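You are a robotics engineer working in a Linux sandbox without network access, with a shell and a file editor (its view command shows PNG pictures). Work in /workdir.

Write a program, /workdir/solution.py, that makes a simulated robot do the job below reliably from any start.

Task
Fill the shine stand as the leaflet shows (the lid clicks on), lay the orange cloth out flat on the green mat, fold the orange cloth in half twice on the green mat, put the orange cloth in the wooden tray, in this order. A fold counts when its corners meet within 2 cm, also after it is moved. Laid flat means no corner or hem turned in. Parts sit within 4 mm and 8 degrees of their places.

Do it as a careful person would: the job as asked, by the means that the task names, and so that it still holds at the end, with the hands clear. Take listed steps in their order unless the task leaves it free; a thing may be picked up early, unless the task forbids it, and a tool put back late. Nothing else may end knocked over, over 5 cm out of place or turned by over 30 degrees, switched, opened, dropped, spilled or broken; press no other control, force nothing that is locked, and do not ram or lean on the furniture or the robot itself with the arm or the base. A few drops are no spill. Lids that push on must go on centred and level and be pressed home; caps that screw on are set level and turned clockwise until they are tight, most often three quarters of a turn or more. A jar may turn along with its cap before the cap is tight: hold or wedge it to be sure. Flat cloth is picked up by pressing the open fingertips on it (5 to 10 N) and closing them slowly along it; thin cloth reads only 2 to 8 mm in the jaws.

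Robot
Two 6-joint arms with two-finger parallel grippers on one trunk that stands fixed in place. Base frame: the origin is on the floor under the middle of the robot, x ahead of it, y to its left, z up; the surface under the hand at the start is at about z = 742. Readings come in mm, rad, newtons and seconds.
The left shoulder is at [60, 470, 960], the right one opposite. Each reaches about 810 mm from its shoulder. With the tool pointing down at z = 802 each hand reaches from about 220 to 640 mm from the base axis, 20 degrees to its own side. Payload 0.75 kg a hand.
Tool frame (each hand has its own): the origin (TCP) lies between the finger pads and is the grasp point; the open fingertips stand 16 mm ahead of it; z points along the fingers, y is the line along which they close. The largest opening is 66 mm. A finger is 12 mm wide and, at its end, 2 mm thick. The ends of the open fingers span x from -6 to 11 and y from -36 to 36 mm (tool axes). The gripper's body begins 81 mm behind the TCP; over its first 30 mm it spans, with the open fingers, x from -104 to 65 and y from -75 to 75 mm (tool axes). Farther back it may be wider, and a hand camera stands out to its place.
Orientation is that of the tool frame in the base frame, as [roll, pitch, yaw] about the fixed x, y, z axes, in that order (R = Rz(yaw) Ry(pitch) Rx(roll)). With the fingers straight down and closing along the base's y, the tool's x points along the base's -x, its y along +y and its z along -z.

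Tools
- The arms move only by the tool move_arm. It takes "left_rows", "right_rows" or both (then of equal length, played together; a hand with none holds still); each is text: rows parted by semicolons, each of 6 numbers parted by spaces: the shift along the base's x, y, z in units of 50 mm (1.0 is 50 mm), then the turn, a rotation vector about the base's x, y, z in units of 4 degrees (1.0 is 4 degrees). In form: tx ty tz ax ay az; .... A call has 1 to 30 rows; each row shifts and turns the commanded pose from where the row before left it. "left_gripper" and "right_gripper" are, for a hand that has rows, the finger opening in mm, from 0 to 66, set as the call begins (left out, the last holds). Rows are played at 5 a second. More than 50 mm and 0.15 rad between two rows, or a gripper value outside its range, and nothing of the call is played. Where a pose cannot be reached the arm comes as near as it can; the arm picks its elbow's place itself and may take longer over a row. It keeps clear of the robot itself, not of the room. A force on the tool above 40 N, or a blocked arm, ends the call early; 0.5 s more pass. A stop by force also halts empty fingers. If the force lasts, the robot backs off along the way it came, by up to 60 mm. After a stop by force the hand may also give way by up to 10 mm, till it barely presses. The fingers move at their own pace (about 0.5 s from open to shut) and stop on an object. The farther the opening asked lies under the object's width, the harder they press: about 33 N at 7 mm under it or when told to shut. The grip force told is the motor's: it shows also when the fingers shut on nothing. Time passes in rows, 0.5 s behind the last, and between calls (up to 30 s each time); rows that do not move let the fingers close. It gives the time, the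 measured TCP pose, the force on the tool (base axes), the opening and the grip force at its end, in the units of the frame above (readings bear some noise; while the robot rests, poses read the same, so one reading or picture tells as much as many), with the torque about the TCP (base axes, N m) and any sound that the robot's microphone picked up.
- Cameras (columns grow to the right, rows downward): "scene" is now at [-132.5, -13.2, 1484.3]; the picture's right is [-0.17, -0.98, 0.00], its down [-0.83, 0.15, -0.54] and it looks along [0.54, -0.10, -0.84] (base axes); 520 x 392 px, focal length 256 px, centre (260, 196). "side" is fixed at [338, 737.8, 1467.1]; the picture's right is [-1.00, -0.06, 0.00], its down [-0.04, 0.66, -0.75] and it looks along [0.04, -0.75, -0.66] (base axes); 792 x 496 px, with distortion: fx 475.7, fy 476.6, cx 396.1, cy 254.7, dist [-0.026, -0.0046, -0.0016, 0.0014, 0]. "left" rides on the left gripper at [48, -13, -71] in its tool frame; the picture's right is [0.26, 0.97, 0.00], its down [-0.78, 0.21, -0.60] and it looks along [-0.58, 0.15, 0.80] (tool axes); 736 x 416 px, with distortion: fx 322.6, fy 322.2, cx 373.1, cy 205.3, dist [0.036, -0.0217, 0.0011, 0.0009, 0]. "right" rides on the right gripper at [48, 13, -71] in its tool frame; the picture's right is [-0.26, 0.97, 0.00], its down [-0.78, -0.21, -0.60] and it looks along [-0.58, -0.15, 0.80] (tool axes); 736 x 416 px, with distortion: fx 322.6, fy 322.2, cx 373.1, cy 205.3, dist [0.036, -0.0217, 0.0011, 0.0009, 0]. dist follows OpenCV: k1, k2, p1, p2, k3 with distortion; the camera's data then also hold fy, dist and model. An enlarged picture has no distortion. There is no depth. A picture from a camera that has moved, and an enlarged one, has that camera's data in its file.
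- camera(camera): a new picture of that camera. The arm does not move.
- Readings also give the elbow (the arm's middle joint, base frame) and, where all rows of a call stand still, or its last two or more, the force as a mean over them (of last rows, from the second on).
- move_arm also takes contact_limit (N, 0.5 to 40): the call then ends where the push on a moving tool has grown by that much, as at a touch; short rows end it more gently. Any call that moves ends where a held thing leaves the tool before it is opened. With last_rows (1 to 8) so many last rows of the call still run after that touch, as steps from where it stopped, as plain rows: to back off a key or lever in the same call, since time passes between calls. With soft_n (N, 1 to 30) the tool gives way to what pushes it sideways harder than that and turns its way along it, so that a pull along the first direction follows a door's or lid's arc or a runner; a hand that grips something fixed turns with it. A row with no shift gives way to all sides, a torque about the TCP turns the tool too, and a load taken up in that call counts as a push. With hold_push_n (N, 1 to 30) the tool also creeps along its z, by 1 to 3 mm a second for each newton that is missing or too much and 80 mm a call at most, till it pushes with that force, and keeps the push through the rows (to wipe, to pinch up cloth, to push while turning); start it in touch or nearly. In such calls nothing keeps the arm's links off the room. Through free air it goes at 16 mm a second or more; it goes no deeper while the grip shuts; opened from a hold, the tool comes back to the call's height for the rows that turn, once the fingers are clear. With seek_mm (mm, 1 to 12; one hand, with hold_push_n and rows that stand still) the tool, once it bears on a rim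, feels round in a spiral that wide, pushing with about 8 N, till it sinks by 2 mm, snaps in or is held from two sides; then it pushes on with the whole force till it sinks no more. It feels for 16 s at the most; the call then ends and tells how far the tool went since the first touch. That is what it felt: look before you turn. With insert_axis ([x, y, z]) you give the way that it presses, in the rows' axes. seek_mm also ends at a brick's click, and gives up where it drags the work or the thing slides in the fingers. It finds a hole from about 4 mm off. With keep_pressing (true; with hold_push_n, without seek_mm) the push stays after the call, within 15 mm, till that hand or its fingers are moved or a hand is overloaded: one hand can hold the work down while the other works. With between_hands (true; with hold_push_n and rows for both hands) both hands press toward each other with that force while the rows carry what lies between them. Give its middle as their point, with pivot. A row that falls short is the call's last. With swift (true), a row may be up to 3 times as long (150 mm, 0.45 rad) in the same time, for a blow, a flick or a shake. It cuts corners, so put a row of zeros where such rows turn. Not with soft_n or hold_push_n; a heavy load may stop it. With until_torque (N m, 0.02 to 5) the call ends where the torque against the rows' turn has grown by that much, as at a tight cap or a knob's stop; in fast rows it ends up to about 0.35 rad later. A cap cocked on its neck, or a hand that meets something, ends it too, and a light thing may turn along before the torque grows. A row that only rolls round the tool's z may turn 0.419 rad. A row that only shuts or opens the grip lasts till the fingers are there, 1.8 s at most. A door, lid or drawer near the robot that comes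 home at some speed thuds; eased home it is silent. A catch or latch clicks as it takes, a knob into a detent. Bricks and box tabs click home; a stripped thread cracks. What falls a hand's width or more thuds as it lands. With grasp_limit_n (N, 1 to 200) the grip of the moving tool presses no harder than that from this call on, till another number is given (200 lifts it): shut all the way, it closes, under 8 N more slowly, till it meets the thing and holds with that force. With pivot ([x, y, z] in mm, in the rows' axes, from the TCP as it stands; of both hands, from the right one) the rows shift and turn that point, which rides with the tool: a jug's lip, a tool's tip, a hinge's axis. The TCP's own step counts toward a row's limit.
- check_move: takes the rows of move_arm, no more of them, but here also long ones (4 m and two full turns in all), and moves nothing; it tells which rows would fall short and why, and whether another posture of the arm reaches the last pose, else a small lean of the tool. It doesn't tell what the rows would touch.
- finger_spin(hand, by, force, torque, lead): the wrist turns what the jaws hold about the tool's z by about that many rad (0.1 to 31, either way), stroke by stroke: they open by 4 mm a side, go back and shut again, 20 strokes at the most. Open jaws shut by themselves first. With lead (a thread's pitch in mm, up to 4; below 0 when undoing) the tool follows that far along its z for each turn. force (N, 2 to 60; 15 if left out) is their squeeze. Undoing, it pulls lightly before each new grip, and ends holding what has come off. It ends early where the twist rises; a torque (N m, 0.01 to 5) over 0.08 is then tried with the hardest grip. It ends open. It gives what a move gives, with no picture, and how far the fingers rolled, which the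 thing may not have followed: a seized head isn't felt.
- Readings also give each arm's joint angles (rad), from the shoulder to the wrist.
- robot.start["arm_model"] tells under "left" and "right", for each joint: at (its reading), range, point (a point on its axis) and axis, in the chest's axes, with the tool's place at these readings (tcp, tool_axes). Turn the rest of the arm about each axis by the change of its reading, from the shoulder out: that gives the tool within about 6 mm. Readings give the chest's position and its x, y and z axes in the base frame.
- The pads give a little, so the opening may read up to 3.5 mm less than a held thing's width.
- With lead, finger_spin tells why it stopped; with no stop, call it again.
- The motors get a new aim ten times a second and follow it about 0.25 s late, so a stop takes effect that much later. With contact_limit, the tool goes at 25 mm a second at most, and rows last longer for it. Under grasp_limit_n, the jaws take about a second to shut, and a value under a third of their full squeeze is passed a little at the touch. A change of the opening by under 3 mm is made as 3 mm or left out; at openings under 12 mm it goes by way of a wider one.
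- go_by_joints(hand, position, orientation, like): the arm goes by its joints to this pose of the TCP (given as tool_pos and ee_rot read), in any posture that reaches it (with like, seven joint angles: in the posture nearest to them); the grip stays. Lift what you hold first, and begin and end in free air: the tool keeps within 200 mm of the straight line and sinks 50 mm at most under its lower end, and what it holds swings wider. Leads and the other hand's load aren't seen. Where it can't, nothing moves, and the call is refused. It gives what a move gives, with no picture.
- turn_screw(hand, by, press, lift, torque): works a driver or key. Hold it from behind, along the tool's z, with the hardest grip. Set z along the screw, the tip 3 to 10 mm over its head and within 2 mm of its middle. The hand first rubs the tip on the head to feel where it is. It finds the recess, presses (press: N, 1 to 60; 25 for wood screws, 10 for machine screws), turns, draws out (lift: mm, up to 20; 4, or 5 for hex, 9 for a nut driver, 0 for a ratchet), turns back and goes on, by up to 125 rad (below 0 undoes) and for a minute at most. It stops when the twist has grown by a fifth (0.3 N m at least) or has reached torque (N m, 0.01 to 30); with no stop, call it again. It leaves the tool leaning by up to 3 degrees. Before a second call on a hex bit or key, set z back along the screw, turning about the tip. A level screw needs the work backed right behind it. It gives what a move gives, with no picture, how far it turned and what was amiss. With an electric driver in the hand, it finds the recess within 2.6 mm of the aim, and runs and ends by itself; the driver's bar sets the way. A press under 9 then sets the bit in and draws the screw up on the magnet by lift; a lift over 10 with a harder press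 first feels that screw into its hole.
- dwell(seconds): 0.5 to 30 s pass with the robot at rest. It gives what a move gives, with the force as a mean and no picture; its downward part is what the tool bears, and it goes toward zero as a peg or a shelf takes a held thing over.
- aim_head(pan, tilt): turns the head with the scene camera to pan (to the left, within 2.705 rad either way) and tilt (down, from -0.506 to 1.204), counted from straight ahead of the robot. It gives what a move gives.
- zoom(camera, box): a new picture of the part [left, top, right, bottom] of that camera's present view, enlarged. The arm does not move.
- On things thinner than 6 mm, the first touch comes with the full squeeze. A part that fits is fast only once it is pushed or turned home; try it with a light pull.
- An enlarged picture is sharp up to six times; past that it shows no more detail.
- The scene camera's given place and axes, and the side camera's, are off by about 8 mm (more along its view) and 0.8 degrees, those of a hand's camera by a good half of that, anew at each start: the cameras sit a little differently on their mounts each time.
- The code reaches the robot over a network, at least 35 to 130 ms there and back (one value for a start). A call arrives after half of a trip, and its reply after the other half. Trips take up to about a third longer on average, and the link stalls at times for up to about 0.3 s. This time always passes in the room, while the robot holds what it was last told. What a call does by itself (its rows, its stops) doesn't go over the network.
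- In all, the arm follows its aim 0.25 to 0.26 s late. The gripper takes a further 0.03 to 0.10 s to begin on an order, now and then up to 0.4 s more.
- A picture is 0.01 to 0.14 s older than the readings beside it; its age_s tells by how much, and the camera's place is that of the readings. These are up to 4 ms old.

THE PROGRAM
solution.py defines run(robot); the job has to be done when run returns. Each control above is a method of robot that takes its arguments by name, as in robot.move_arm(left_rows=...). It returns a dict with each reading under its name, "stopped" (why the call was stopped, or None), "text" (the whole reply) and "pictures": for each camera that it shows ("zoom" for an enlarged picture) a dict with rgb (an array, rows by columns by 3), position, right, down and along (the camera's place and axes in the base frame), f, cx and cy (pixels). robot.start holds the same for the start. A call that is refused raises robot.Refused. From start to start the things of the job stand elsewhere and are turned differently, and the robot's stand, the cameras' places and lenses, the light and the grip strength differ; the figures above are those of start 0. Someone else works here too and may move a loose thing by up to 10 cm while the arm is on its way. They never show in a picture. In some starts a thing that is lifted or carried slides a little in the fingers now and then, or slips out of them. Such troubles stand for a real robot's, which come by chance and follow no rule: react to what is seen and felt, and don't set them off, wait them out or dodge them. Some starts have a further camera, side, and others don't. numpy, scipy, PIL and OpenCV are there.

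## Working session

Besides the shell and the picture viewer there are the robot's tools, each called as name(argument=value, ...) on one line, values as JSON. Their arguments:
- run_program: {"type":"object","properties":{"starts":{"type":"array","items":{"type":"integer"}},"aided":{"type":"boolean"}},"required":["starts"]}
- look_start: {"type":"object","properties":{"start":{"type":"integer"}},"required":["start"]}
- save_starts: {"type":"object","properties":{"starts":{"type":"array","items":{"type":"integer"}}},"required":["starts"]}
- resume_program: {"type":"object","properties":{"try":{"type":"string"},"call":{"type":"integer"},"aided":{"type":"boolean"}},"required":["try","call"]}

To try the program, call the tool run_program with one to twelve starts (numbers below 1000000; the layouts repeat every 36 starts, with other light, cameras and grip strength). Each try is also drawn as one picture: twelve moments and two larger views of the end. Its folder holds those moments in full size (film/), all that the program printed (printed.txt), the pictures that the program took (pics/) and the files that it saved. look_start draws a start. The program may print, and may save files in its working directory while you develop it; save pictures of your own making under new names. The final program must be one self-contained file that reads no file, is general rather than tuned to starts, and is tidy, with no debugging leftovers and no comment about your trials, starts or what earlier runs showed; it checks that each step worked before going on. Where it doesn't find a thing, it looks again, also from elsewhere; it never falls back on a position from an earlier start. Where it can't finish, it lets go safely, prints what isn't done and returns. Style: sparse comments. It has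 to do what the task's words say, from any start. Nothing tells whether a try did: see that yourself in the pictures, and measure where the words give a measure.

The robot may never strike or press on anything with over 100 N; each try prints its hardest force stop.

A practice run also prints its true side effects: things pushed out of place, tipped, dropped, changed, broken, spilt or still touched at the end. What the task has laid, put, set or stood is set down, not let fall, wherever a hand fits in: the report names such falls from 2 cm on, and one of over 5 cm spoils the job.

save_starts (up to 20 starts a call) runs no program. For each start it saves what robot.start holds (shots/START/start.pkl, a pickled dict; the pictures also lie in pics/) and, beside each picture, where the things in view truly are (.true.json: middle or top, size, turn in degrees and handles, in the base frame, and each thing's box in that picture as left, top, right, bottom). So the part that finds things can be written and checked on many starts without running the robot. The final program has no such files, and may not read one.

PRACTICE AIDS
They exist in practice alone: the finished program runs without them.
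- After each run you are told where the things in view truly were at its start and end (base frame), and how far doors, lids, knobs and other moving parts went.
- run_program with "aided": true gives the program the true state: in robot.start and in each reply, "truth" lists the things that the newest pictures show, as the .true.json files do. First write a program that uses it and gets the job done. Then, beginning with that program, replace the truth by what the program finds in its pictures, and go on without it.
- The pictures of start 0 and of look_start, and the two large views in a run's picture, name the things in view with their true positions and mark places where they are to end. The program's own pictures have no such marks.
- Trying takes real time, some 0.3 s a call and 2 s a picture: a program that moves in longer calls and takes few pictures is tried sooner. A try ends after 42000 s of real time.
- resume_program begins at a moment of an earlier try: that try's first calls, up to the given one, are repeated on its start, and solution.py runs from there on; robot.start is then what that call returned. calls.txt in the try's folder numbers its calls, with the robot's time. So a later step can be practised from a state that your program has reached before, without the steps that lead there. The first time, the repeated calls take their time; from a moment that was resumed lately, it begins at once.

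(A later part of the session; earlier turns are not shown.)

```bash
cd /workdir && ls -la . src dev runs && cat src/core.py
```

```text
.:
total 44
drwxr-xr-x  9 agent agent 4096 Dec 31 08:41 .
drwxr-xr-x 22 root  root  4096 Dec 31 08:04 ..
drwxr-xr-x  3 agent agent 4096 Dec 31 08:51 dev
drwxr-xr-x  2 agent agent 4096 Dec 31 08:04 pics
drwxr-xr-x 18 agent agent 4096 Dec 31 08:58 runs
drwxr-xr-x 20 agent agent 4096 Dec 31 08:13 shots
-rw-r--r--  1 agent agent  496 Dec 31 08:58 solution.py
drwxr-xr-x  3 agent agent 4096 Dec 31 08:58 src
drwxr-xr-x  3 agent agent 4096 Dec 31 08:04 start0
drwxr-xr-x  2 agent agent 4096 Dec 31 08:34 tmp

dev:
total 72
drwxr-xr-x 3 agent agent 4096 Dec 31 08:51 .
drwxr-xr-x 9 agent agent 4096 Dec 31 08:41 ..
drwxr-xr-x 2 agent agent 4096 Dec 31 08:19 __pycache__
-rw-r--r-- 1 agent agent 1107 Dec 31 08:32 a1.py
-rw-r--r-- 1 agent agent  222 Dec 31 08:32 a2.py
-rw-r--r-- 1 agent agent 1505 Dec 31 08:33 a3.py
-rw-r--r-- 1 agent agent 1344 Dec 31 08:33 a4.py
-rw-r--r-- 1 agent agent 1249 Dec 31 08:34 a5.py
-rw-r--r-- 1 agent agent  447 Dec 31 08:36 a6.py
-rw-r--r-- 1 agent agent 3062 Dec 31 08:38 a7.py
-rw-r--r-- 1 agent agent  910 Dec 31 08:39 a8.py
-rw-r--r-- 1 agent agent  973 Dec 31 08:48 a9.py
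-rw-r--r-- 1 agent agent 1385 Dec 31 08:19 kin.py
-rw-r--r-- 1 agent agent 1980 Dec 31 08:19 lib0.py
-rw-r--r-- 1 agent agent  883 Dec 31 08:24 mont.py
-rwxr-xr-x 1 agent agent  192 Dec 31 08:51 show.sh
-rw-r--r-- 1 agent agent 5099 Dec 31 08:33 vis.py

runs:
total 72
drwxr-xr-x 18 agent agent 4096 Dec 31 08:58 .
drwxr-xr-x  9 agent agent 4096 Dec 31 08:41 ..
drwxr-xr-x  4 agent agent 4096 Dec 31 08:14 002_start0
drwxr-xr-x  4 agent agent 4096 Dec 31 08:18 003_start0
drwxr-xr-x  4 agent agent 4096 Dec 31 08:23 004_start0
drwxr-xr-x  4 agent agent 4096 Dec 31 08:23 004_start1
drwxr-xr-x  4 agent agent 4096 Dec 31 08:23 004_start5
drwxr-xr-x  4 agent agent 4096 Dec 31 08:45 005_start0
drwxr-xr-x  4 agent agent 4096 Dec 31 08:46 005_start13
drwxr-xr-x  4 agent agent 4096 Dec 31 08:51 006_start0
drwxr-xr-x  4 agent agent 4096 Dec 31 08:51 006_start8
drwxr-xr-x  4 agent agent 4096 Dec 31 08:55 007_start0
drwxr-xr-x  4 agent agent 4096 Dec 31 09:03 008_start0
drwxr-xr-x  4 agent agent 4096 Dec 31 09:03 008_start1
drwxr-xr-x  4 agent agent 4096 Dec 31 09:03 008_start14
drwxr-xr-x  4 agent agent 4096 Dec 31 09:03 008_start2
drwxr-xr-x  4 agent agent 4096 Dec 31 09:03 008_start3
drwxr-xr-x  4 agent agent 4096 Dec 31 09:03 008_start6

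src:
total 64
drwxr-xr-x 3 agent agent  4096 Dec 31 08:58 .
drwxr-xr-x 9 agent agent  4096 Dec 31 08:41 ..
drwxr-xr-x 2 agent agent  4096 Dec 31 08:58 __pycache__
-rw-r--r-- 1 agent agent  9300 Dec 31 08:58 calib.py
-rw-r--r-- 1 agent agent  1705 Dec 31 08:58 clear.py
-rw-r--r-- 1 agent agent  4575 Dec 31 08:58 clothvis.py
-rw-r--r-- 1 agent agent 18636 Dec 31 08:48 core.py
-rw-r--r-- 1 agent agent  2924 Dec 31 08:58 devlib.py
-rw-r--r-- 1 agent agent  3307 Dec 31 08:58 exp.py
import copy

import cv2
import numpy as np
from scipy import ndimage
from scipy.optimize import least_squares
from scipy.spatial.transform import Rotation

# ---------------------------------------------------------------- geometry (mm, rad)

UP = np.array([0.0, 0.0, 1.0])
TOOL_DOWN = np.diag([-1.0, 1.0, -1.0])
POSE_SCALE = np.array([1, 1, 1, 0.003, 0.003, 0.003])
MAT_Z = 742.0
TABLE_Z = MAT_Z - 2


def rot(vector):
    return cv2.Rodrigues(np.asarray(vector, float))[0]


def rotvec(matrix):
    return Rotation.from_matrix(matrix).as_rotvec()


def rot_y(angle):
    c, s = np.cos(angle), np.sin(angle)
    return np.array([[c, 0, s], [0, 1, 0], [-s, 0, c]])


def rot_z(angle):
    c, s = np.cos(angle), np.sin(angle)
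    return np.array([[c, -s, 0], [s, c, 0], [0, 0, 1]])


def norm(vector):
    return np.linalg.norm(vector, axis=-1)


def unit(vector):
    vector = np.asarray(vector, float)
    return vector / (norm(vector)[..., None] + 1e-12)


def wrap(angle, period=2 * np.pi):
    return (angle + period / 2) % period - period / 2


def heading(vector):
    return np.arctan2(vector[1], vector[0])


def towards(angle):
    return np.array([np.cos(angle), np.sin(angle), 0.0])


def at_height(point, z):
    return np.array([point[0], point[1], z], float)


def segment(a, b, count):
    """Points along a line, and its direction at each."""
    a, b = np.array(a, float), np.array(b, float)
    steps = (np.arange(count)[:, None] + 0.5) / count
    return a + steps * (b - a), np.tile(unit(b - a), (count, 1))


def join(curves):
    return [np.concatenate(column) for column in zip(*curves)]


def rectangle(centre, half_x, half_y, count, trim=0.0):
    signs = np.array([[1, 1, 0], [-1, 1, 0], [-1, -1, 0], [1, -1, 0]])
    corners = centre + signs * [half_x, half_y, 0]
    return join(segment(a + trim * unit(b - a), b - trim * unit(b - a), count)
                for a, b in zip(corners, np.roll(corners, -1, 0)))


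def circle(centre, radius, count):
    a = np.arange(count) * 2 * np.pi / count
    return (centre + radius * np.c_[np.cos(a), np.sin(a), 0 * a],
            np.c_[-np.sin(a), np.cos(a), 0 * a])


class Pose:
    def __init__(self, position, axes=None):
        self.p = np.array(position, float)
        self.R = np.eye(3) if axes is None else axes

    def __matmul__(self, other):
        return Pose(self.apply(other.p), self.R @ other.R)

    def apply(self, points):
        return np.asarray(points, float) @ self.R.T + self.p

    def local(self, points):
        return (np.asarray(points, float) - self.p) @ self.R

    def inverse(self):
        return Pose(-self.p @ self.R, self.R.T)

    def shifted(self, shift):
        return Pose(self.p + shift, self.R)

    def moved(self, twist):
        return Pose(self.p + twist[:3], rot(twist[3:6]) @ self.R)

    def twist_to(self, other):
        return np.r_[other.p - self.p, rotvec(other.R @ self.R.T)]

    @property
    def yaw(self):
        return heading(self.R[:, 1]) - np.pi / 2


class Trouble(Exception):
    """A step that could not be done."""


# ---------------------------------------------------------------- pictures

class View:
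    """A picture with the camera that took it."""

    def __init__(self, picture):
        self.rgb = picture["rgb"]
        u, _, v = np.linalg.svd(np.c_[picture["right"], picture["down"], picture["along"]])
        self.pose = Pose(picture["position"], u @ v)
        self.focal = np.array([picture["f"], picture.get("fy", picture["f"])])
        self.centre = np.array([picture["cx"], picture["cy"]]) - 0.5
        self.dist = np.array(picture.get("dist", np.zeros(5)), float)
        self.size = np.array(self.rgb.shape[1::-1])
        self.hidden = np.zeros(self.rgb.shape[:2], np.uint8)

    def placed(self, pose):
        view = copy.copy(self)
        view.pose = pose
        return view

    def moved(self, twist):
        return self.placed(self.pose.moved(twist))

    def project(self, points):
        local = self.pose.local(points)
        depth = np.maximum(local[..., 2], 1e-3)
        x, y = local[..., 0] / depth, local[..., 1] / depth
        if self.dist.any():
            k1, k2, p1, p2, k3 = self.dist
            r = np.minimum(x * x + y * y, 2.2)
            gain = 1 + r * (k1 + r * (k2 + r * k3))
            a, b = np.clip(x, -2, 2), np.clip(y, -2, 2)
            x = x * gain + 2 * p1 * a * b + p2 * (r + 2 * a * a)
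            y = y * gain + p1 * (r + 2 * b * b) + 2 * p2 * a * b
        return np.stack([x, y], -1) * self.focal + self.centre

    def rays(self, pixels):
        flat = (np.asarray(pixels, float) - self.centre) / self.focal
        if self.dist.any():
            flat = cv2.undistortPoints(flat.reshape(-1, 1, 2), np.eye(3), self.dist).reshape(flat.shape)
        return np.concatenate([flat, np.ones(flat.shape[:-1] + (1,))], -1) @ self.pose.R.T

    def on_level(self, pixels, z):
        rays = self.rays(pixels)
        return self.pose.p + rays * ((z - self.pose.p[2]) / np.minimum(rays[..., 2], -0.02))[..., None]

    def inside(self, pixels, margin=0):
        return ((pixels >= margin) & (pixels <= self.size - 1 - margin)).all(-1)

    def scale(self, points):
        """Pixels to the millimetre."""
        return self.focal[0] / np.maximum(self.pose.local(points)[..., 2], 1.0)

    def across(self, points, tangents):
        """Pixels of points on a curve, and the curve's normals in the picture."""
        pixels = self.project(points)
        along = unit(self.project(points + 0.2 * tangents) - pixels)
        return pixels, np.c_[-along[:, 1], along[:, 0]]


def sample(image, pixels):
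    shape = pixels.shape[:-1]
    grid = np.clip(pixels, -9999, 9999).reshape(-1, shape[-1], 2).astype(np.float32)
    values = cv2.remap(image, grid[..., 0], grid[..., 1], cv2.INTER_LINEAR, borderMode=cv2.BORDER_REPLICATE)
    return values.reshape(shape + image.shape[2:])


def blur(image, sigma):
    return cv2.GaussianBlur(image.astype(np.float32), (0, 0), sigma)


def disc(radius):
    return cv2.getStructuringElement(cv2.MORPH_ELLIPSE, (2 * int(radius) + 1,) * 2)


def profiles(image, pixels, normals, offsets, spread=(0,)):
    """The image across a curve at each of its pixels, averaged a little along it."""
    along = np.c_[normals[:, 1], -normals[:, 0]][:, None]
    lines = pixels[:, None] + offsets[:, None] * normals[:, None]
    return np.mean([sample(image, lines + step * along) for step in spread], 0)


def peaks(scores, offsets):
    """Offset and height of the highest peak in each row."""
    best = np.clip(scores.argmax(1), 1, len(offsets) - 2)
    a, b, c = (scores[np.arange(len(scores)), best + k] for k in (-1, 0, 1))
    part = np.clip(0.5 * (a - c) / np.minimum(a - 2 * b + c, -1e-9), -1, 1)
    return offsets[best] + part * (offsets[1] - offsets[0]), np.where((b >= a) & (b >= c), b, 0)


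def greenness(rgb):
    smooth = blur(rgb, 0.7) + 6
    red, green, blue = np.moveaxis(smooth, -1, 0)
    return (green - red - 2 * np.maximum(blue - 1.15 * green, 0)) / (green + red)


def largest_blob(mask):
    count, labels, stats, _ = cv2.connectedComponentsWithStats(mask.astype(np.uint8))
    if count < 2:
        return np.zeros(mask.shape, np.uint8)
    return (labels == 1 + stats[1:, cv2.CC_STAT_AREA].argmax()).astype(np.uint8)


def outline(mask):
    contours = cv2.findContours(mask.astype(np.uint8), cv2.RETR_EXTERNAL, cv2.CHAIN_APPROX_NONE)[0]
    return max(contours, key=cv2.contourArea)[:, 0].astype(float)


def solve(residuals, start, scale, **options):
    """Robust least squares with steps sized by scale."""
    scale = np.asarray(scale, float)

    def jacobian(x):
        here = residuals(x)
        return np.array([(residuals(x + step) - here) / step.sum() for step in np.diag(scale * 0.1)]).T

    options = {"loss": "soft_l1", "max_nfev": 25, "xtol": 1e-4, "ftol": 1e-5, **options}
    return least_squares(residuals, start, jacobian, x_scale=scale, **options)


# ---------------------------------------------------------------- arms

UPPER_ARM, ELBOW_OFFSET, FOREARM, HAND = 305.85, 0.196, 300.0, 200.0
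STIFFNESS = np.array([300e3, 300e3, 220e3, 100e3, 100e3, 30e3])  # N mm / rad
FINGERTIP = np.array([3.0, 0.0, 16.0])
# Calibration: joint zeros, camera shift and turn on its mount, shift of the shoulder.
CALIBRATION_SPREAD = np.array([0.025, 0.01, 0.01, 0.05, 0.04, 0.05, 4, 4, 4, 0.008, 0.008, 0.008, 14, 14, 2.5])


class Arm:
    def __init__(self, side, start):
        self.side = side
        model = start["arm_model"][side]
        self.shoulder = np.round(np.add(model["point"][1], start["chest position"]))
        self.sense = np.sign(model["axis"][0][2])
        self.limits = np.delete(model["range"], 2, 0)
        self.calibration = np.zeros(15)
        # How far each joint's command has to lead it while it turns backward, and forward.
        self.lead = np.array([[-3, -26, -23, -4, -5, -8], [3, -4, 0, 4, 5, 8]]) / 1000
        self.drift = np.zeros(6)
        self.push = np.zeros(3)
        self.read(start)
        self.mount_as_read = self.reading.inverse() @ View(start["pictures"][side]).pose
        self.command = self.reading
        self.aim = self.pose

    def read(self, reply):
        axes = Rotation.from_euler("xyz", reply[self.side + "_ee_rot"]).as_matrix()
        self.reading = Pose(reply[self.side + "_tool_pos"], axes)
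        self.joints = self.inverse(self.reading, np.delete(reply[self.side + "_joint angles"], 2))
        self.opening = reply[self.side + "_opening"]
        self.force = np.array(reply.get(self.side + "_mean force", reply[self.side + "_force"]))

    def chain(self, q):
        """Tool pose, and a point and the direction of each joint's axis."""
        waist = rot_z(self.sense * q[0])
        elbow = self.shoulder + waist @ rot_y(q[1] + ELBOW_OFFSET) @ UP * UPPER_ARM
        forearm = waist @ rot_y(q[1] + q[2]) @ rot_z(self.sense * q[3])
        wrist = elbow + forearm[:, 2] * FOREARM
        axes = forearm @ rot_y(q[4]) @ rot_z(self.sense * q[5])
        points = [self.shoulder, self.shoulder, elbow, wrist, wrist, wrist]
        directions = [self.sense * UP, waist[:, 1], waist[:, 1], self.sense * forearm[:, 2],
                      forearm[:, 1], self.sense * axes[:, 2]]
        return Pose(wrist + axes[:, 2] * HAND, axes), np.array(points), np.array(directions)

    def forward(self, q):
        return self.chain(q)[0]

    def inverse(self, pose, near=None):
        wrist = pose.p - pose.R[:, 2] * HAND - self.shoulder
        span = min(norm(wrist), UPPER_ARM + FOREARM - 0.01)
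        lift = np.arccos((span ** 2 + UPPER_ARM ** 2 - FOREARM ** 2) / (2 * span * UPPER_ARM))
        bend = np.arccos((span ** 2 - UPPER_ARM ** 2 - FOREARM ** 2) / (2 * UPPER_ARM * FOREARM))
        q0 = heading(wrist)
        q1 = np.arctan2(norm(wrist[:2]), wrist[2]) - lift - ELBOW_OFFSET
        q2 = bend + ELBOW_OFFSET
        m = (rot_z(q0) @ rot_y(q1 + q2)).T @ pose.R
        q3, q4, q5 = heading(m[:, 2]), np.arccos(np.clip(m[2, 2], -1, 1)), np.arctan2(m[2, 1], -m[2, 0])
        if near is not None and near[4] < 0:
            q3, q4, q5 = wrap(q3 + np.pi), -q4, wrap(q5 + np.pi)
        return np.array([self.sense * q0, q1, q2, self.sense * q3, q4, self.sense * q5])

    def true_pose(self, q, calibration):
        return self.forward(q + calibration[:6]).shifted(calibration[12:])

    def mount(self, calibration):
        return self.mount_as_read.moved(calibration[6:12])

    def camera(self, q, calibration):
        return self.true_pose(q, calibration) @ self.mount(calibration)

    @property
    def pose(self):
        return self.true_pose(self.joints, self.calibration)

    def joints_for(self, pose):
        return self.inverse(pose.shifted(-self.calibration[12:])) - self.calibration[:6]

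    def reaches(self, pose, margin=12.0):
        q = self.joints_for(pose)
        span = norm(pose.p - pose.R[:, 2] * HAND - self.shoulder - self.calibration[12:])
        return (span < UPPER_ARM + FOREARM - margin and q[4] > 0.12
                and (q > self.limits[:, 0] + 0.06).all() and (q < self.limits[:, 1] - 0.06).all())

    def outward(self, point):
        return heading(np.asarray(point) - self.shoulder)

    def tool(self, point, yaw, lean=0.0):
        """The tool at point, turned by yaw, its fingers leaning away from the shoulder."""
        out = self.outward(point)
        return Pose(point, rot_z(out) @ rot_y(-lean) @ rot_z(yaw - out) @ TOOL_DOWN)

    @property
    def home(self):
        return self.tool(self.shoulder + [230, 0, 70], 0.0)

    def easy_tool(self, point, yaw, lean=0.0):
        """Like tool, but leaning further where the arm would not reach."""
        while lean < 1.2 and not self.reaches(self.tool(point, yaw, lean), 25):
            lean += 0.03
        return self.tool(point, yaw, lean)

    def row(self, pose, push):
        """The next row, allowing for the sag, friction and give of the joints."""
        q = self.joints_for(pose)
        _, points, directions = self.chain(q)
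        levers = np.cross(directions, pose.p - points) / STIFFNESS[:, None]
        change = q - self.joints_for(self.aim) + levers @ (push - self.push)
        self.drift = np.clip(self.drift + change / 0.0015, -1, 1)
        backward, forward = self.lead[0] - [0, 0.02 * (np.sin(q[1]) - 0.2), 0, 0, 0, 0], self.lead[1]
        lead = backward + (forward - backward) * (self.drift + 1) / 2
        twist = self.command.twist_to(self.forward(q + lead + levers @ push))
        twist /= max(1, norm(twist[:3]) / 49.5, norm(twist[3:]) / 0.148)
        self.command, self.aim, self.push = self.command.moved(twist), pose, push
        return " ".join("%.5f" % v for v in np.r_[twist[:3] / 50, np.degrees(twist[3:]) / 4])

    def learn(self):
        """Adapts the leads to what a move in free air fell short by."""
        miss = np.clip(self.joints_for(self.aim) - self.joints, -0.008, 0.008)
        self.lead += 0.45 * miss * np.array([self.drift < -0.7, self.drift > 0.7])

    def restart(self):
        """Goes on from where the hand is, after the robot has dropped its command there."""
        self.aim, self.command, self.push, self.drift = self.pose, self.reading, np.zeros(3), np.zeros(6)

    def line(self, start, goal, count):
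        """Poses along a straight line; the tool turns the way that the wrist allows."""
        def split(pose):
            swing = np.cross(-UP, pose.R[:, 2])
            swing = unit(swing) * np.arccos(np.clip(-pose.R[2, 2], -1, 1))
            out = self.outward(pose.p)
            return np.r_[pose.p, swing, out + wrap(Pose(pose.p, rot(-swing) @ pose.R).yaw - out)]

        a, b = split(start), split(goal)
        count = max(count, int(np.ceil(norm((b - a)[3:]) / 0.125)))
        return [Pose(v[:3], rot(v[3:6]) @ rot_z(v[6]) @ TOOL_DOWN) for v in np.linspace(a, b, count + 1)[1:]]


class Rig:
    """The robot, in a frame in which the mat lies level."""

    def __init__(self, robot):
        self.robot = robot
        self.left, self.right = self.arms = [Arm(side, robot.start) for side in ("left", "right")]
        self.head = None
        self.reply = robot.start

    def take(self, reply):
        self.reply = reply
        for arm in self.arms:
            arm.read(reply)
        return reply

    def play(self, paths, grip=None, push=None, free=True, **options):
        """Plays equally long lists of poses; each hand's push (N) goes over to push on the way."""
        count = len(next(iter(paths.values())))
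        pushes = {arm: np.linspace(arm.push, np.zeros(3) if push is None else push, count + 1)[1:] for arm in paths}
        for first in range(0, count, 30):
            call = dict(options)
            for arm, poses in paths.items():
                rows = map(arm.row, poses[first:first + 30], pushes[arm][first:first + 30])
                call[arm.side + "_rows"] = ";".join(rows)
                if grip is not None:
                    call[arm.side + "_gripper"] = float(grip)
            if self.take(self.robot.move_arm(**call))["stopped"]:
                for arm in paths:
                    arm.restart()
                return False
        if free and push is None:
            for arm in paths:
                arm.learn()
        return True

    def move(self, routes, step=40.0, rows=1, rest=0, **options):
        """Moves each hand through its list of poses in straight lines, step mm a row."""
        paths = {arm: [arm.aim] for arm in routes}
        for goals in zip(*routes.values()):
            legs = [(arm, paths[arm][-1], goal) for arm, goal in zip(routes, goals)]
            count = max(len(arm.line(a, b, max(rows, int(np.ceil(norm(b.p - a.p) / step))))) for arm, a, b in legs)
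            for arm, a, b in legs:
                paths[arm] += arm.line(a, b, count)
        return self.play({arm: path[1:] + path[-1:] * rest for arm, path in paths.items()}, **options)

    def settle(self, goals, tolerance=1.0, tries=4):
        """Corrects the hands in free air until they are at their goals."""
        for _ in range(tries):
            off = [arm for arm, goal in goals.items()
                   if norm(arm.pose.twist_to(goal) * [1, 1, 0.5, 50, 50, 20]) > tolerance]
            if not off:
                break
            for arm in off:
                arm.aim, arm.drift = arm.pose, np.zeros(6)
            self.move({arm: [goals[arm]] for arm in off}, step=10, rest=1)

    def jump(self, arm, pose):
        """An absolute move, after which the commanded pose is known."""
        command = arm.forward(arm.joints_for(pose) + arm.lead.mean(0))
        self.take(self.robot.go_by_joints(hand=arm.side, position=command.p.tolist(),
                                          orientation=Rotation.from_matrix(command.R).as_euler("xyz").tolist()))
        arm.restart()
        if not self.reply["stopped"]:
            arm.command = command

    def park(self, *arms):
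        self.move({arm: [arm.home] for arm in arms or self.arms})

    def hand_view(self, arm):
        view = View(self.robot.camera(camera=arm.side)["pictures"][arm.side])
        return view.placed(arm.camera(arm.joints, arm.calibration))

    def head_view(self, point, radius):
        """An enlarged picture from the head that reaches radius mm to each side of point."""
        size = self.head.size
        half = np.minimum(radius * self.head.scale(point) * size / size[0], size / 2)
        centre = np.clip(self.head.project(point), half, size - half)
        box = [float(v) for v in np.r_[centre - half, centre + half]]
        return View(self.robot.zoom(camera="scene", box=box)["pictures"]["zoom"]).placed(self.head.pose)
```

```bash
cd /workdir && cat src/calib.py src/clear.py src/clothvis.py
```

```text
from core import *
from devlib import *

# ---------------------------------------------------------------- calibration on the mat

MAT_HALF, GRID_PITCH, GRID_HALF = 220.0, 20.0, 200.0
# Outline of the fully open finger on the tool's +y side: tip, inner edge, outer edge.
FINGER_EDGES = [((7.5, 32.95, 16.28), (0.8, 32.88, 16.19), 6),
                ((-3.0, 33.32, 12.3), (-23.95, 39.18, -45.4), 14),
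                ((13.51, 66.91, -28.37), (10.1, 36.56, 9.4), 14)]


def misfit(view, points, pixels, normals):
    return ((view.project(points) - pixels) * normals).sum(1)


def match_grid(view, mat, reach):
    """Finds the mat's printed lines within reach mm of where the view expects them."""
    lines = np.arange(-GRID_HALF, GRID_HALF + 1, GRID_PITCH)
    a, b = (v.ravel() for v in np.meshgrid(lines, np.r_[lines[:-1] + 6, lines[:-1] + 14]))
    points = mat.apply(np.r_[np.c_[a, b, 0 * a], np.c_[b, a, 0 * a]])
    tangents = np.repeat([mat.R[:, 1], mat.R[:, 0]], len(a), 0)
    pixels, normals = view.across(points, tangents)
    scale = np.abs(misfit(view, points + np.cross(tangents, UP), pixels, normals))
    green = cv2.morphologyEx((greenness(view.rgb) > 0.12).astype(np.uint8), cv2.MORPH_CLOSE, disc(2))
    light = np.log(view.rgb[..., :2].sum(2, dtype=np.float32) + 10)
    ridges = (blur(light, 0.8) - blur(light, 2.2)) * cv2.erode(green, disc(3))
    offsets = np.arange(-30, 30.1, 0.5)
    scores = profiles(ridges, pixels, normals, offsets, (-3, -1.5, 0, 1.5, 3))
    scores[np.abs(offsets) > np.maximum(scale * reach, 1.6)[:, None]] = 0
    shift, height = peaks(scores, offsets)
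    keep = (height > 0.015) & (scale > 0.4) & view.inside(pixels, 4) & (view.pose.local(points)[:, 2] > 20)
    return points[keep], (pixels + shift[:, None] * normals)[keep], normals[keep]


def fit_grid(view, mat, reaches):
    """The view moved to where the grid puts it, and the matches; None where they disagree."""
    for reach in reaches:
        found = match_grid(view, mat, reach)
        if len(found[0]) < 50:
            return None
        fit = solve(lambda x: np.r_[misfit(view.moved(x), *found), 0.02 * x / POSE_SCALE], np.zeros(6),
                    POSE_SCALE, loss="cauchy", f_scale=max(0.4, reach / 3))
        view = view.moved(fit.x)
    close = np.abs(misfit(view, *found)) < 0.8
    return (view, [column[close] for column in found]) if close.mean() > 0.75 else None


def green_square(view):
    mask = largest_blob(cv2.morphologyEx((greenness(view.rgb) > 0.17).astype(np.uint8), cv2.MORPH_CLOSE, disc(2)))
    if not mask.any():
        return None
    centre, size, angle = cv2.minAreaRect(view.on_level(outline(mask), MAT_Z)[:, :2].astype(np.float32))
    if np.abs(np.array(size) / (2 * MAT_HALF) - 1).max() > 0.12:
        return None
    return Pose(at_height(centre, MAT_Z), rot_z(wrap(np.radians(angle), np.pi / 2)))


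def find_mat(rig):
    """Finds the mat and corrects the head camera's pose on it."""
    for pan, tilt in ((-0.06, 0.88), (-0.15, 0.8), (0.1, 0.95), (-0.4, 0.88), (0.4, 0.88)):
        rig.take(rig.robot.aim_head(pan=pan, tilt=tilt))
        rig.take(rig.robot.dwell(seconds=0.5))
        rig.head = View(rig.robot.camera(camera="scene")["pictures"]["scene"])
        rough = green_square(rig.head)
        if rough is None:
            continue
        view = rig.head_view(rough.p - [25, 0, 0], 310)
        mat = green_square(view) or rough
        points, tangents = rectangle(np.zeros(3), MAT_HALF - 0.5, MAT_HALF - 0.5, 40)
        points, tangents = mat.apply(points), tangents @ mat.R.T
        for reach in (20, 5):
            pixels, normals = view.across(points, tangents)
            offsets = np.arange(-reach, reach + 0.1, 0.5)
            slopes = -np.gradient(profiles(greenness(view.rgb), pixels, normals, offsets), axis=1)
            shift, height = peaks(slopes, offsets)
            keep = (height > 0.015) & view.inside(pixels, 3)
            found = points[keep], (pixels + shift[:, None] * normals)[keep], normals[keep]
            view = view.moved(solve(lambda x: np.r_[misfit(view.moved(x), *found), 0.02 * x / POSE_SCALE],
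                                    np.zeros(6), POSE_SCALE, loss="cauchy").x)
        fit = fit_grid(view, mat, (5, 2))
        if fit:
            rig.head = rig.head.placed(fit[0].pose)
            return mat
    raise Trouble("the green mat was not found")


def align_by_colour(view, head, mat):
    """Moves a hand's view until its green falls where the head camera sees green."""
    small = cv2.resize(view.rgb, None, fx=0.125, fy=0.125, interpolation=cv2.INTER_AREA)
    coloured = np.ptp(small, axis=2) > 0.2 * small.max(2) + 6
    rows, columns = np.nonzero(cv2.erode(coloured.astype(np.uint8), np.ones((3, 3))))
    pixels = np.c_[columns, rows] * 8 + 3.5
    if len(pixels) < 100:
        return view
    near = (np.abs(mat.local(view.on_level(pixels, MAT_Z))[:, :2]) < MAT_HALF + np.array([40, 110])).all(1)
    if near.sum() < 100:
        return view
    pixels, seen = pixels[near], greenness(small)[rows, columns][near]
    for width in (16, 6, 3):
        reference = blur(greenness(head.rgb), width * head.scale(mat.p))

        def residuals(x):
            error = sample(reference, head.project(view.moved(x).on_level(pixels, MAT_Z))) - seen
            return np.r_[(error - np.median(error)) / 0.1, x[:3] / 8, x[3:] / 0.1]

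        view = view.moved(solve(residuals, np.zeros(6), 20 * POSE_SCALE).x)
    return view


def finger_edges(opening):
    points, tangents = join(segment(*edge) for edge in FINGER_EDGES)
    points = points + [0, opening / 2 - 33, 0]
    return np.r_[points, points * [1, -1, 1]], np.r_[tangents, tangents * [-1, 1, -1]]


def match_fingers(view, brightness, opening, reach):
    """Finds the dark fingers' edges; the view is given in the tool's frame."""
    points, tangents = finger_edges(opening)
    pixels, normals = view.across(points, tangents)
    offsets = np.arange(-reach, reach + 0.1, 0.5)
    shift, height = peaks(np.gradient(profiles(brightness, pixels, normals, offsets), axis=1), offsets)
    keep = (height > 2.5) & view.inside(pixels, 3)
    return points[keep], (pixels + shift[:, None] * normals)[keep], normals[keep]


def fit_arm(arm, shots, fingers=None):
    """Fits the arm's calibration to (joints, view, grid matches); returns each shot's misfit."""
    def errors(x):
        return [misfit(view.placed(arm.camera(q, x)), *found) for q, view, found in shots]

    def residuals(x):
        parts = [error * 8 / np.sqrt(len(error)) for error in errors(x)] + [x / CALIBRATION_SPREAD * 0.5]
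        if fingers is not None:
            parts.append(misfit(shots[0][1].placed(arm.mount(x)), *fingers))
        return np.concatenate(parts)

    arm.calibration = solve(residuals, arm.calibration, CALIBRATION_SPREAD / 10).x
    return np.array([np.median(np.abs(error)) for error in errors(arm.calibration)])


def calibrate_hands(rig, mat):
    """Learns where each hand and its camera truly are from pictures of the mat's grid."""
    # Place from the mat's middle, turn and lean in degrees.
    stations = {rig.left: [(-150, 240, 170, -50, 0), (-60, 230, 150, -95, 10), (50, 260, 160, -140, 10),
                           (20, 330, 190, -90, 0), (-190, 330, 180, -70, 20), (-200, 170, 150, 0, -5),
                           (-170, 130, 150, -50, 35), (-100, 200, 190, -70, 5), (-20, 240, 170, -110, 20),
                           (-180, 220, 200, -30, 10)],
                rig.right: [(-150, -160, 170, 30, 0), (-20, -170, 130, 90, 0), (100, -160, 140, 130, 25),
                            (-90, -40, 150, 70, 40), (-200, 20, 150, -20, 0), (-200, -170, 130, -10, 20),
                            (-170, -220, 110, 50, -5), (-100, -200, 190, 60, 5), (20, -190, 170, 100, 20),
                            (-180, -140, 200, 20, 10)]}
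    shots = {arm: [] for arm in rig.arms}
    pictures = {arm: [] for arm in rig.arms}
    pending = list(rig.arms)
    for index in range(len(stations[rig.left])):
        rig.move({arm: [arm.easy_tool(mat.p + stations[arm][index][:3], *np.radians(stations[arm][index][3:]))]
                  for arm in pending}, grip=66, rest=3)
        for arm in list(pending):
            view = rig.hand_view(arm)
            pictures[arm].append(view.rgb.max(2))
            fit = fit_grid(align_by_colour(view, rig.head, mat), mat, (9, 5, 2, 1))
            if fit:
                shots[arm].append((arm.joints, *fit))
                errors = fit_arm(arm, shots[arm])
                if len(errors) > 3 and errors.max() > 1.0:
                    del shots[arm][errors.argmax()]
        if index >= 6 and all(len(shots[arm]) >= 6 for arm in rig.arms):
            break
    for arm in rig.arms:
        if len(shots[arm]) < 4:
            raise Trouble("the %s hand could not be calibrated" % arm.side)
        brightness = blur(np.mean(pictures[arm], 0), 0.7)
        for reach in (24, 10, 3):
            view = shots[arm][0][1].placed(arm.mount(arm.calibration))
            fingers = match_fingers(view, brightness, arm.opening, reach)
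            errors = fit_arm(arm, shots[arm], fingers)
        log(arm.side, len(shots[arm]), errors.round(2), (arm.calibration / CALIBRATION_SPREAD).round(1), len(fingers[0]), np.median(np.abs(misfit(view, *fingers))).round(2))  # DEV
from core import *

# ---------------------------------------------------------------- clearance

class Solid:
    """An upright box with rounded upright edges, from the table to top; a cylinder if half is zero."""

    def __init__(self, pose, half, radius, top):
        self.pose, self.half, self.radius, self.top = pose, np.array(half, float), radius, top

    def distance(self, points):
        out = np.abs(self.pose.local(points)[:, :2]) - self.half
        side = norm(np.maximum(out, 0)) + np.minimum(out.max(1), 0) - self.radius
        above = points[:, 2] - self.top
        return np.where((side > 0) & (above > 0), np.hypot(side, above), np.maximum(side, above))


def post(point, radius, top):
    return Solid(Pose(point), (0, 0), radius, top)


def block(low, high, pitch=14.0):
    axes = [np.linspace(a, b, int(np.ceil(abs(b - a) / pitch)) + 1) for a, b in zip(low, high)]
    return np.stack(np.meshgrid(*axes), -1).reshape(-1, 3)


HAND_BODY = np.concatenate([block((-38, -76, -112), (32, 76, -81)), block((-108, -24, -150), (-38, 24, -81)),
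                            block((30, -30, -95), (66, 30, -58)), block((-40, -36, -220), (30, 36, -120), 24)])


def hand_points(opening):
    """Points on the hand, in the tool's frame."""
    finger = np.concatenate([block((-6 - 0.3 * (16 - z), 0, z), (11 + 0.06 * (16 - z), min(2.5 + 0.72 * (16 - z), 42), z), 7)
                             for z in (16, 11, 5, -2, -10, -20, -33, -48, -65)]) + [0, opening / 2, 0]
    return np.concatenate([finger, finger * [1, -1, 1], HAND_BODY])


def clearance(pose, solids, points):
    points = pose.apply(points)
    return min([solid.distance(points).min() for solid in solids], default=999.0)
from core import *
from calib import *

# ---------------------------------------------------------------- seeing the cloth

CLOTH_SIDE = 300.0


def chroma(rgb):
    logs = np.log(blur(rgb, 0.8) + 8)
    return logs[..., :2] - logs[..., 1:]


def cloth_mask(view, mat):
    """Orange on the mat, and where it goes on past the mat's edge."""
    pixels = np.stack(np.meshgrid(*map(np.arange, view.size)), -1)
    beyond = np.abs(mat.local(view.on_level(pixels, MAT_Z))[..., :2]).max(-1) - MAT_HALF
    tint = chroma(view.rgb)
    red, light = tint[..., 0], blur(view.rgb[..., 0], 0.8)
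    sure = cv2.erode(largest_blob((beyond < -4) & (red > 0.2) & (tint[..., 1] > 0.25)), disc(3)) > 0
    if sure.sum() < 200:
        return None
    cloth, bright = np.median(red[sure]), np.median(light[sure])
    rim = (beyond > 4) & (beyond < 14) & (light > 0.4 * bright)
    wood = np.percentile(red[rim], 40) if rim.any() else 0.4 * cloth
    green = (beyond < -4) & (red < -0.2)
    dull = np.median(light[green]) if green.any() else 0.3 * bright
    on_mat = (beyond < -1.5) & (red > 0.08) & ((light > (bright + dull) / 2) | (red > 0.6 * cloth))
    off_mat = (beyond < 90) & (red > 0.3 * wood + 0.7 * cloth) & (light > 0.75 * bright)
    mask = cv2.morphologyEx((on_mat | off_mat).astype(np.uint8), cv2.MORPH_OPEN, disc(1))
    labels = cv2.connectedComponents(mask)[1]
    return ndimage.binary_fill_holes(labels == np.bincount(labels[sure & (mask > 0)]).argmax())


def even_outline(view, mask, z):
    """The mask's outline at height z, anticlockwise, a point to the millimetre."""
    points = view.on_level(ndimage.gaussian_filter1d(outline(mask), 0.8, axis=0, mode="wrap"), z)
    if cv2.contourArea(points[:, :2].astype(np.float32), True) < 0:
        points = points[::-1]
    points = np.r_[points, points[:1]]
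    run = np.r_[0, np.cumsum(norm(np.diff(points, axis=0)))]
    return np.stack([np.interp(np.arange(0, run[-1]), run, column) for column in points.T], -1)


class Corner:
    """A corner of an outline, from straight lines fitted to either side of it."""

    def __init__(self, edge, index, span=32):
        self.index = index
        lines = []
        for side in (-1, 1):
            points = edge[(index + side * np.arange(6, span)) % len(edge), :2]
            direction = np.linalg.svd(points - points.mean(0))[2][0]
            lines.append((points.mean(0), direction * np.sign(direction @ (points[-1] - points[0]))))
        (a, u), (b, v) = lines
        self.angle = np.arccos(np.clip(u @ v, -1, 1))
        self.inward = heading(u + v)
        meet = a + u * np.linalg.lstsq(np.c_[u, -v], b - a, rcond=None)[0][0]
        self.p = at_height(meet if norm(meet - edge[index, :2]) < 7 else edge[index], MAT_Z)
        self.bluntness = norm(meet - edge[index, :2])


class ClothShape:
    def __init__(self, view, mask, z=MAT_Z + 2):
        self.view, self.mask = view, mask
        self.edge = edge = even_outline(view, mask, z)
        flat = edge[:, :2].astype(np.float32)
        self.area = cv2.contourArea(flat)
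        moments = cv2.moments(flat)
        self.centre = np.array([moments["m10"] / moments["m00"], moments["m01"] / moments["m00"], MAT_Z])
        before, after = unit(edge - np.roll(edge, 16, 0)), unit(np.roll(edge, -16, 0) - edge)
        turn = np.arctan2(np.cross(before, after)[:, 2], (before * after).sum(1))
        sharp = (turn == ndimage.maximum_filter1d(turn, 31, mode="wrap")) & (turn > 0.8)
        self.corners = [Corner(edge, index) for index in np.flatnonzero(sharp)]

    def box(self):
        """The smallest box round the cloth: its pose, turned least from the base's axes, and its sides."""
        centre, size, angle = cv2.minAreaRect(self.edge[:, :2].astype(np.float32))
        yaw = wrap(np.radians(angle), np.pi / 2)
        swapped = abs(np.sin(np.radians(angle) - yaw)) > 0.5
        return Pose(at_height(centre, MAT_Z), rot_z(yaw)), np.array(size[::-1] if swapped else size)

    def extremes(self):
        """The outermost corners: near left, near right, far right, far left."""
        local = self.box()[0].local(self.edge)[:, :2]
        return [Corner(self.edge, (local @ way).argmax()) for way in ((-1, 1), (-1, -1), (1, -1), (1, 1))]


def see_cloth(rig, mat, point=None, radius=330):
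    for _ in range(2):
        view = rig.head_view(mat.p - [25, 0, 0] if point is None else point, radius)
        mask = cloth_mask(view, mat)
        if mask is not None:
            return ClothShape(view, mask)
        point, radius = None, 450
    raise Trouble("the cloth was not found on the mat")
```

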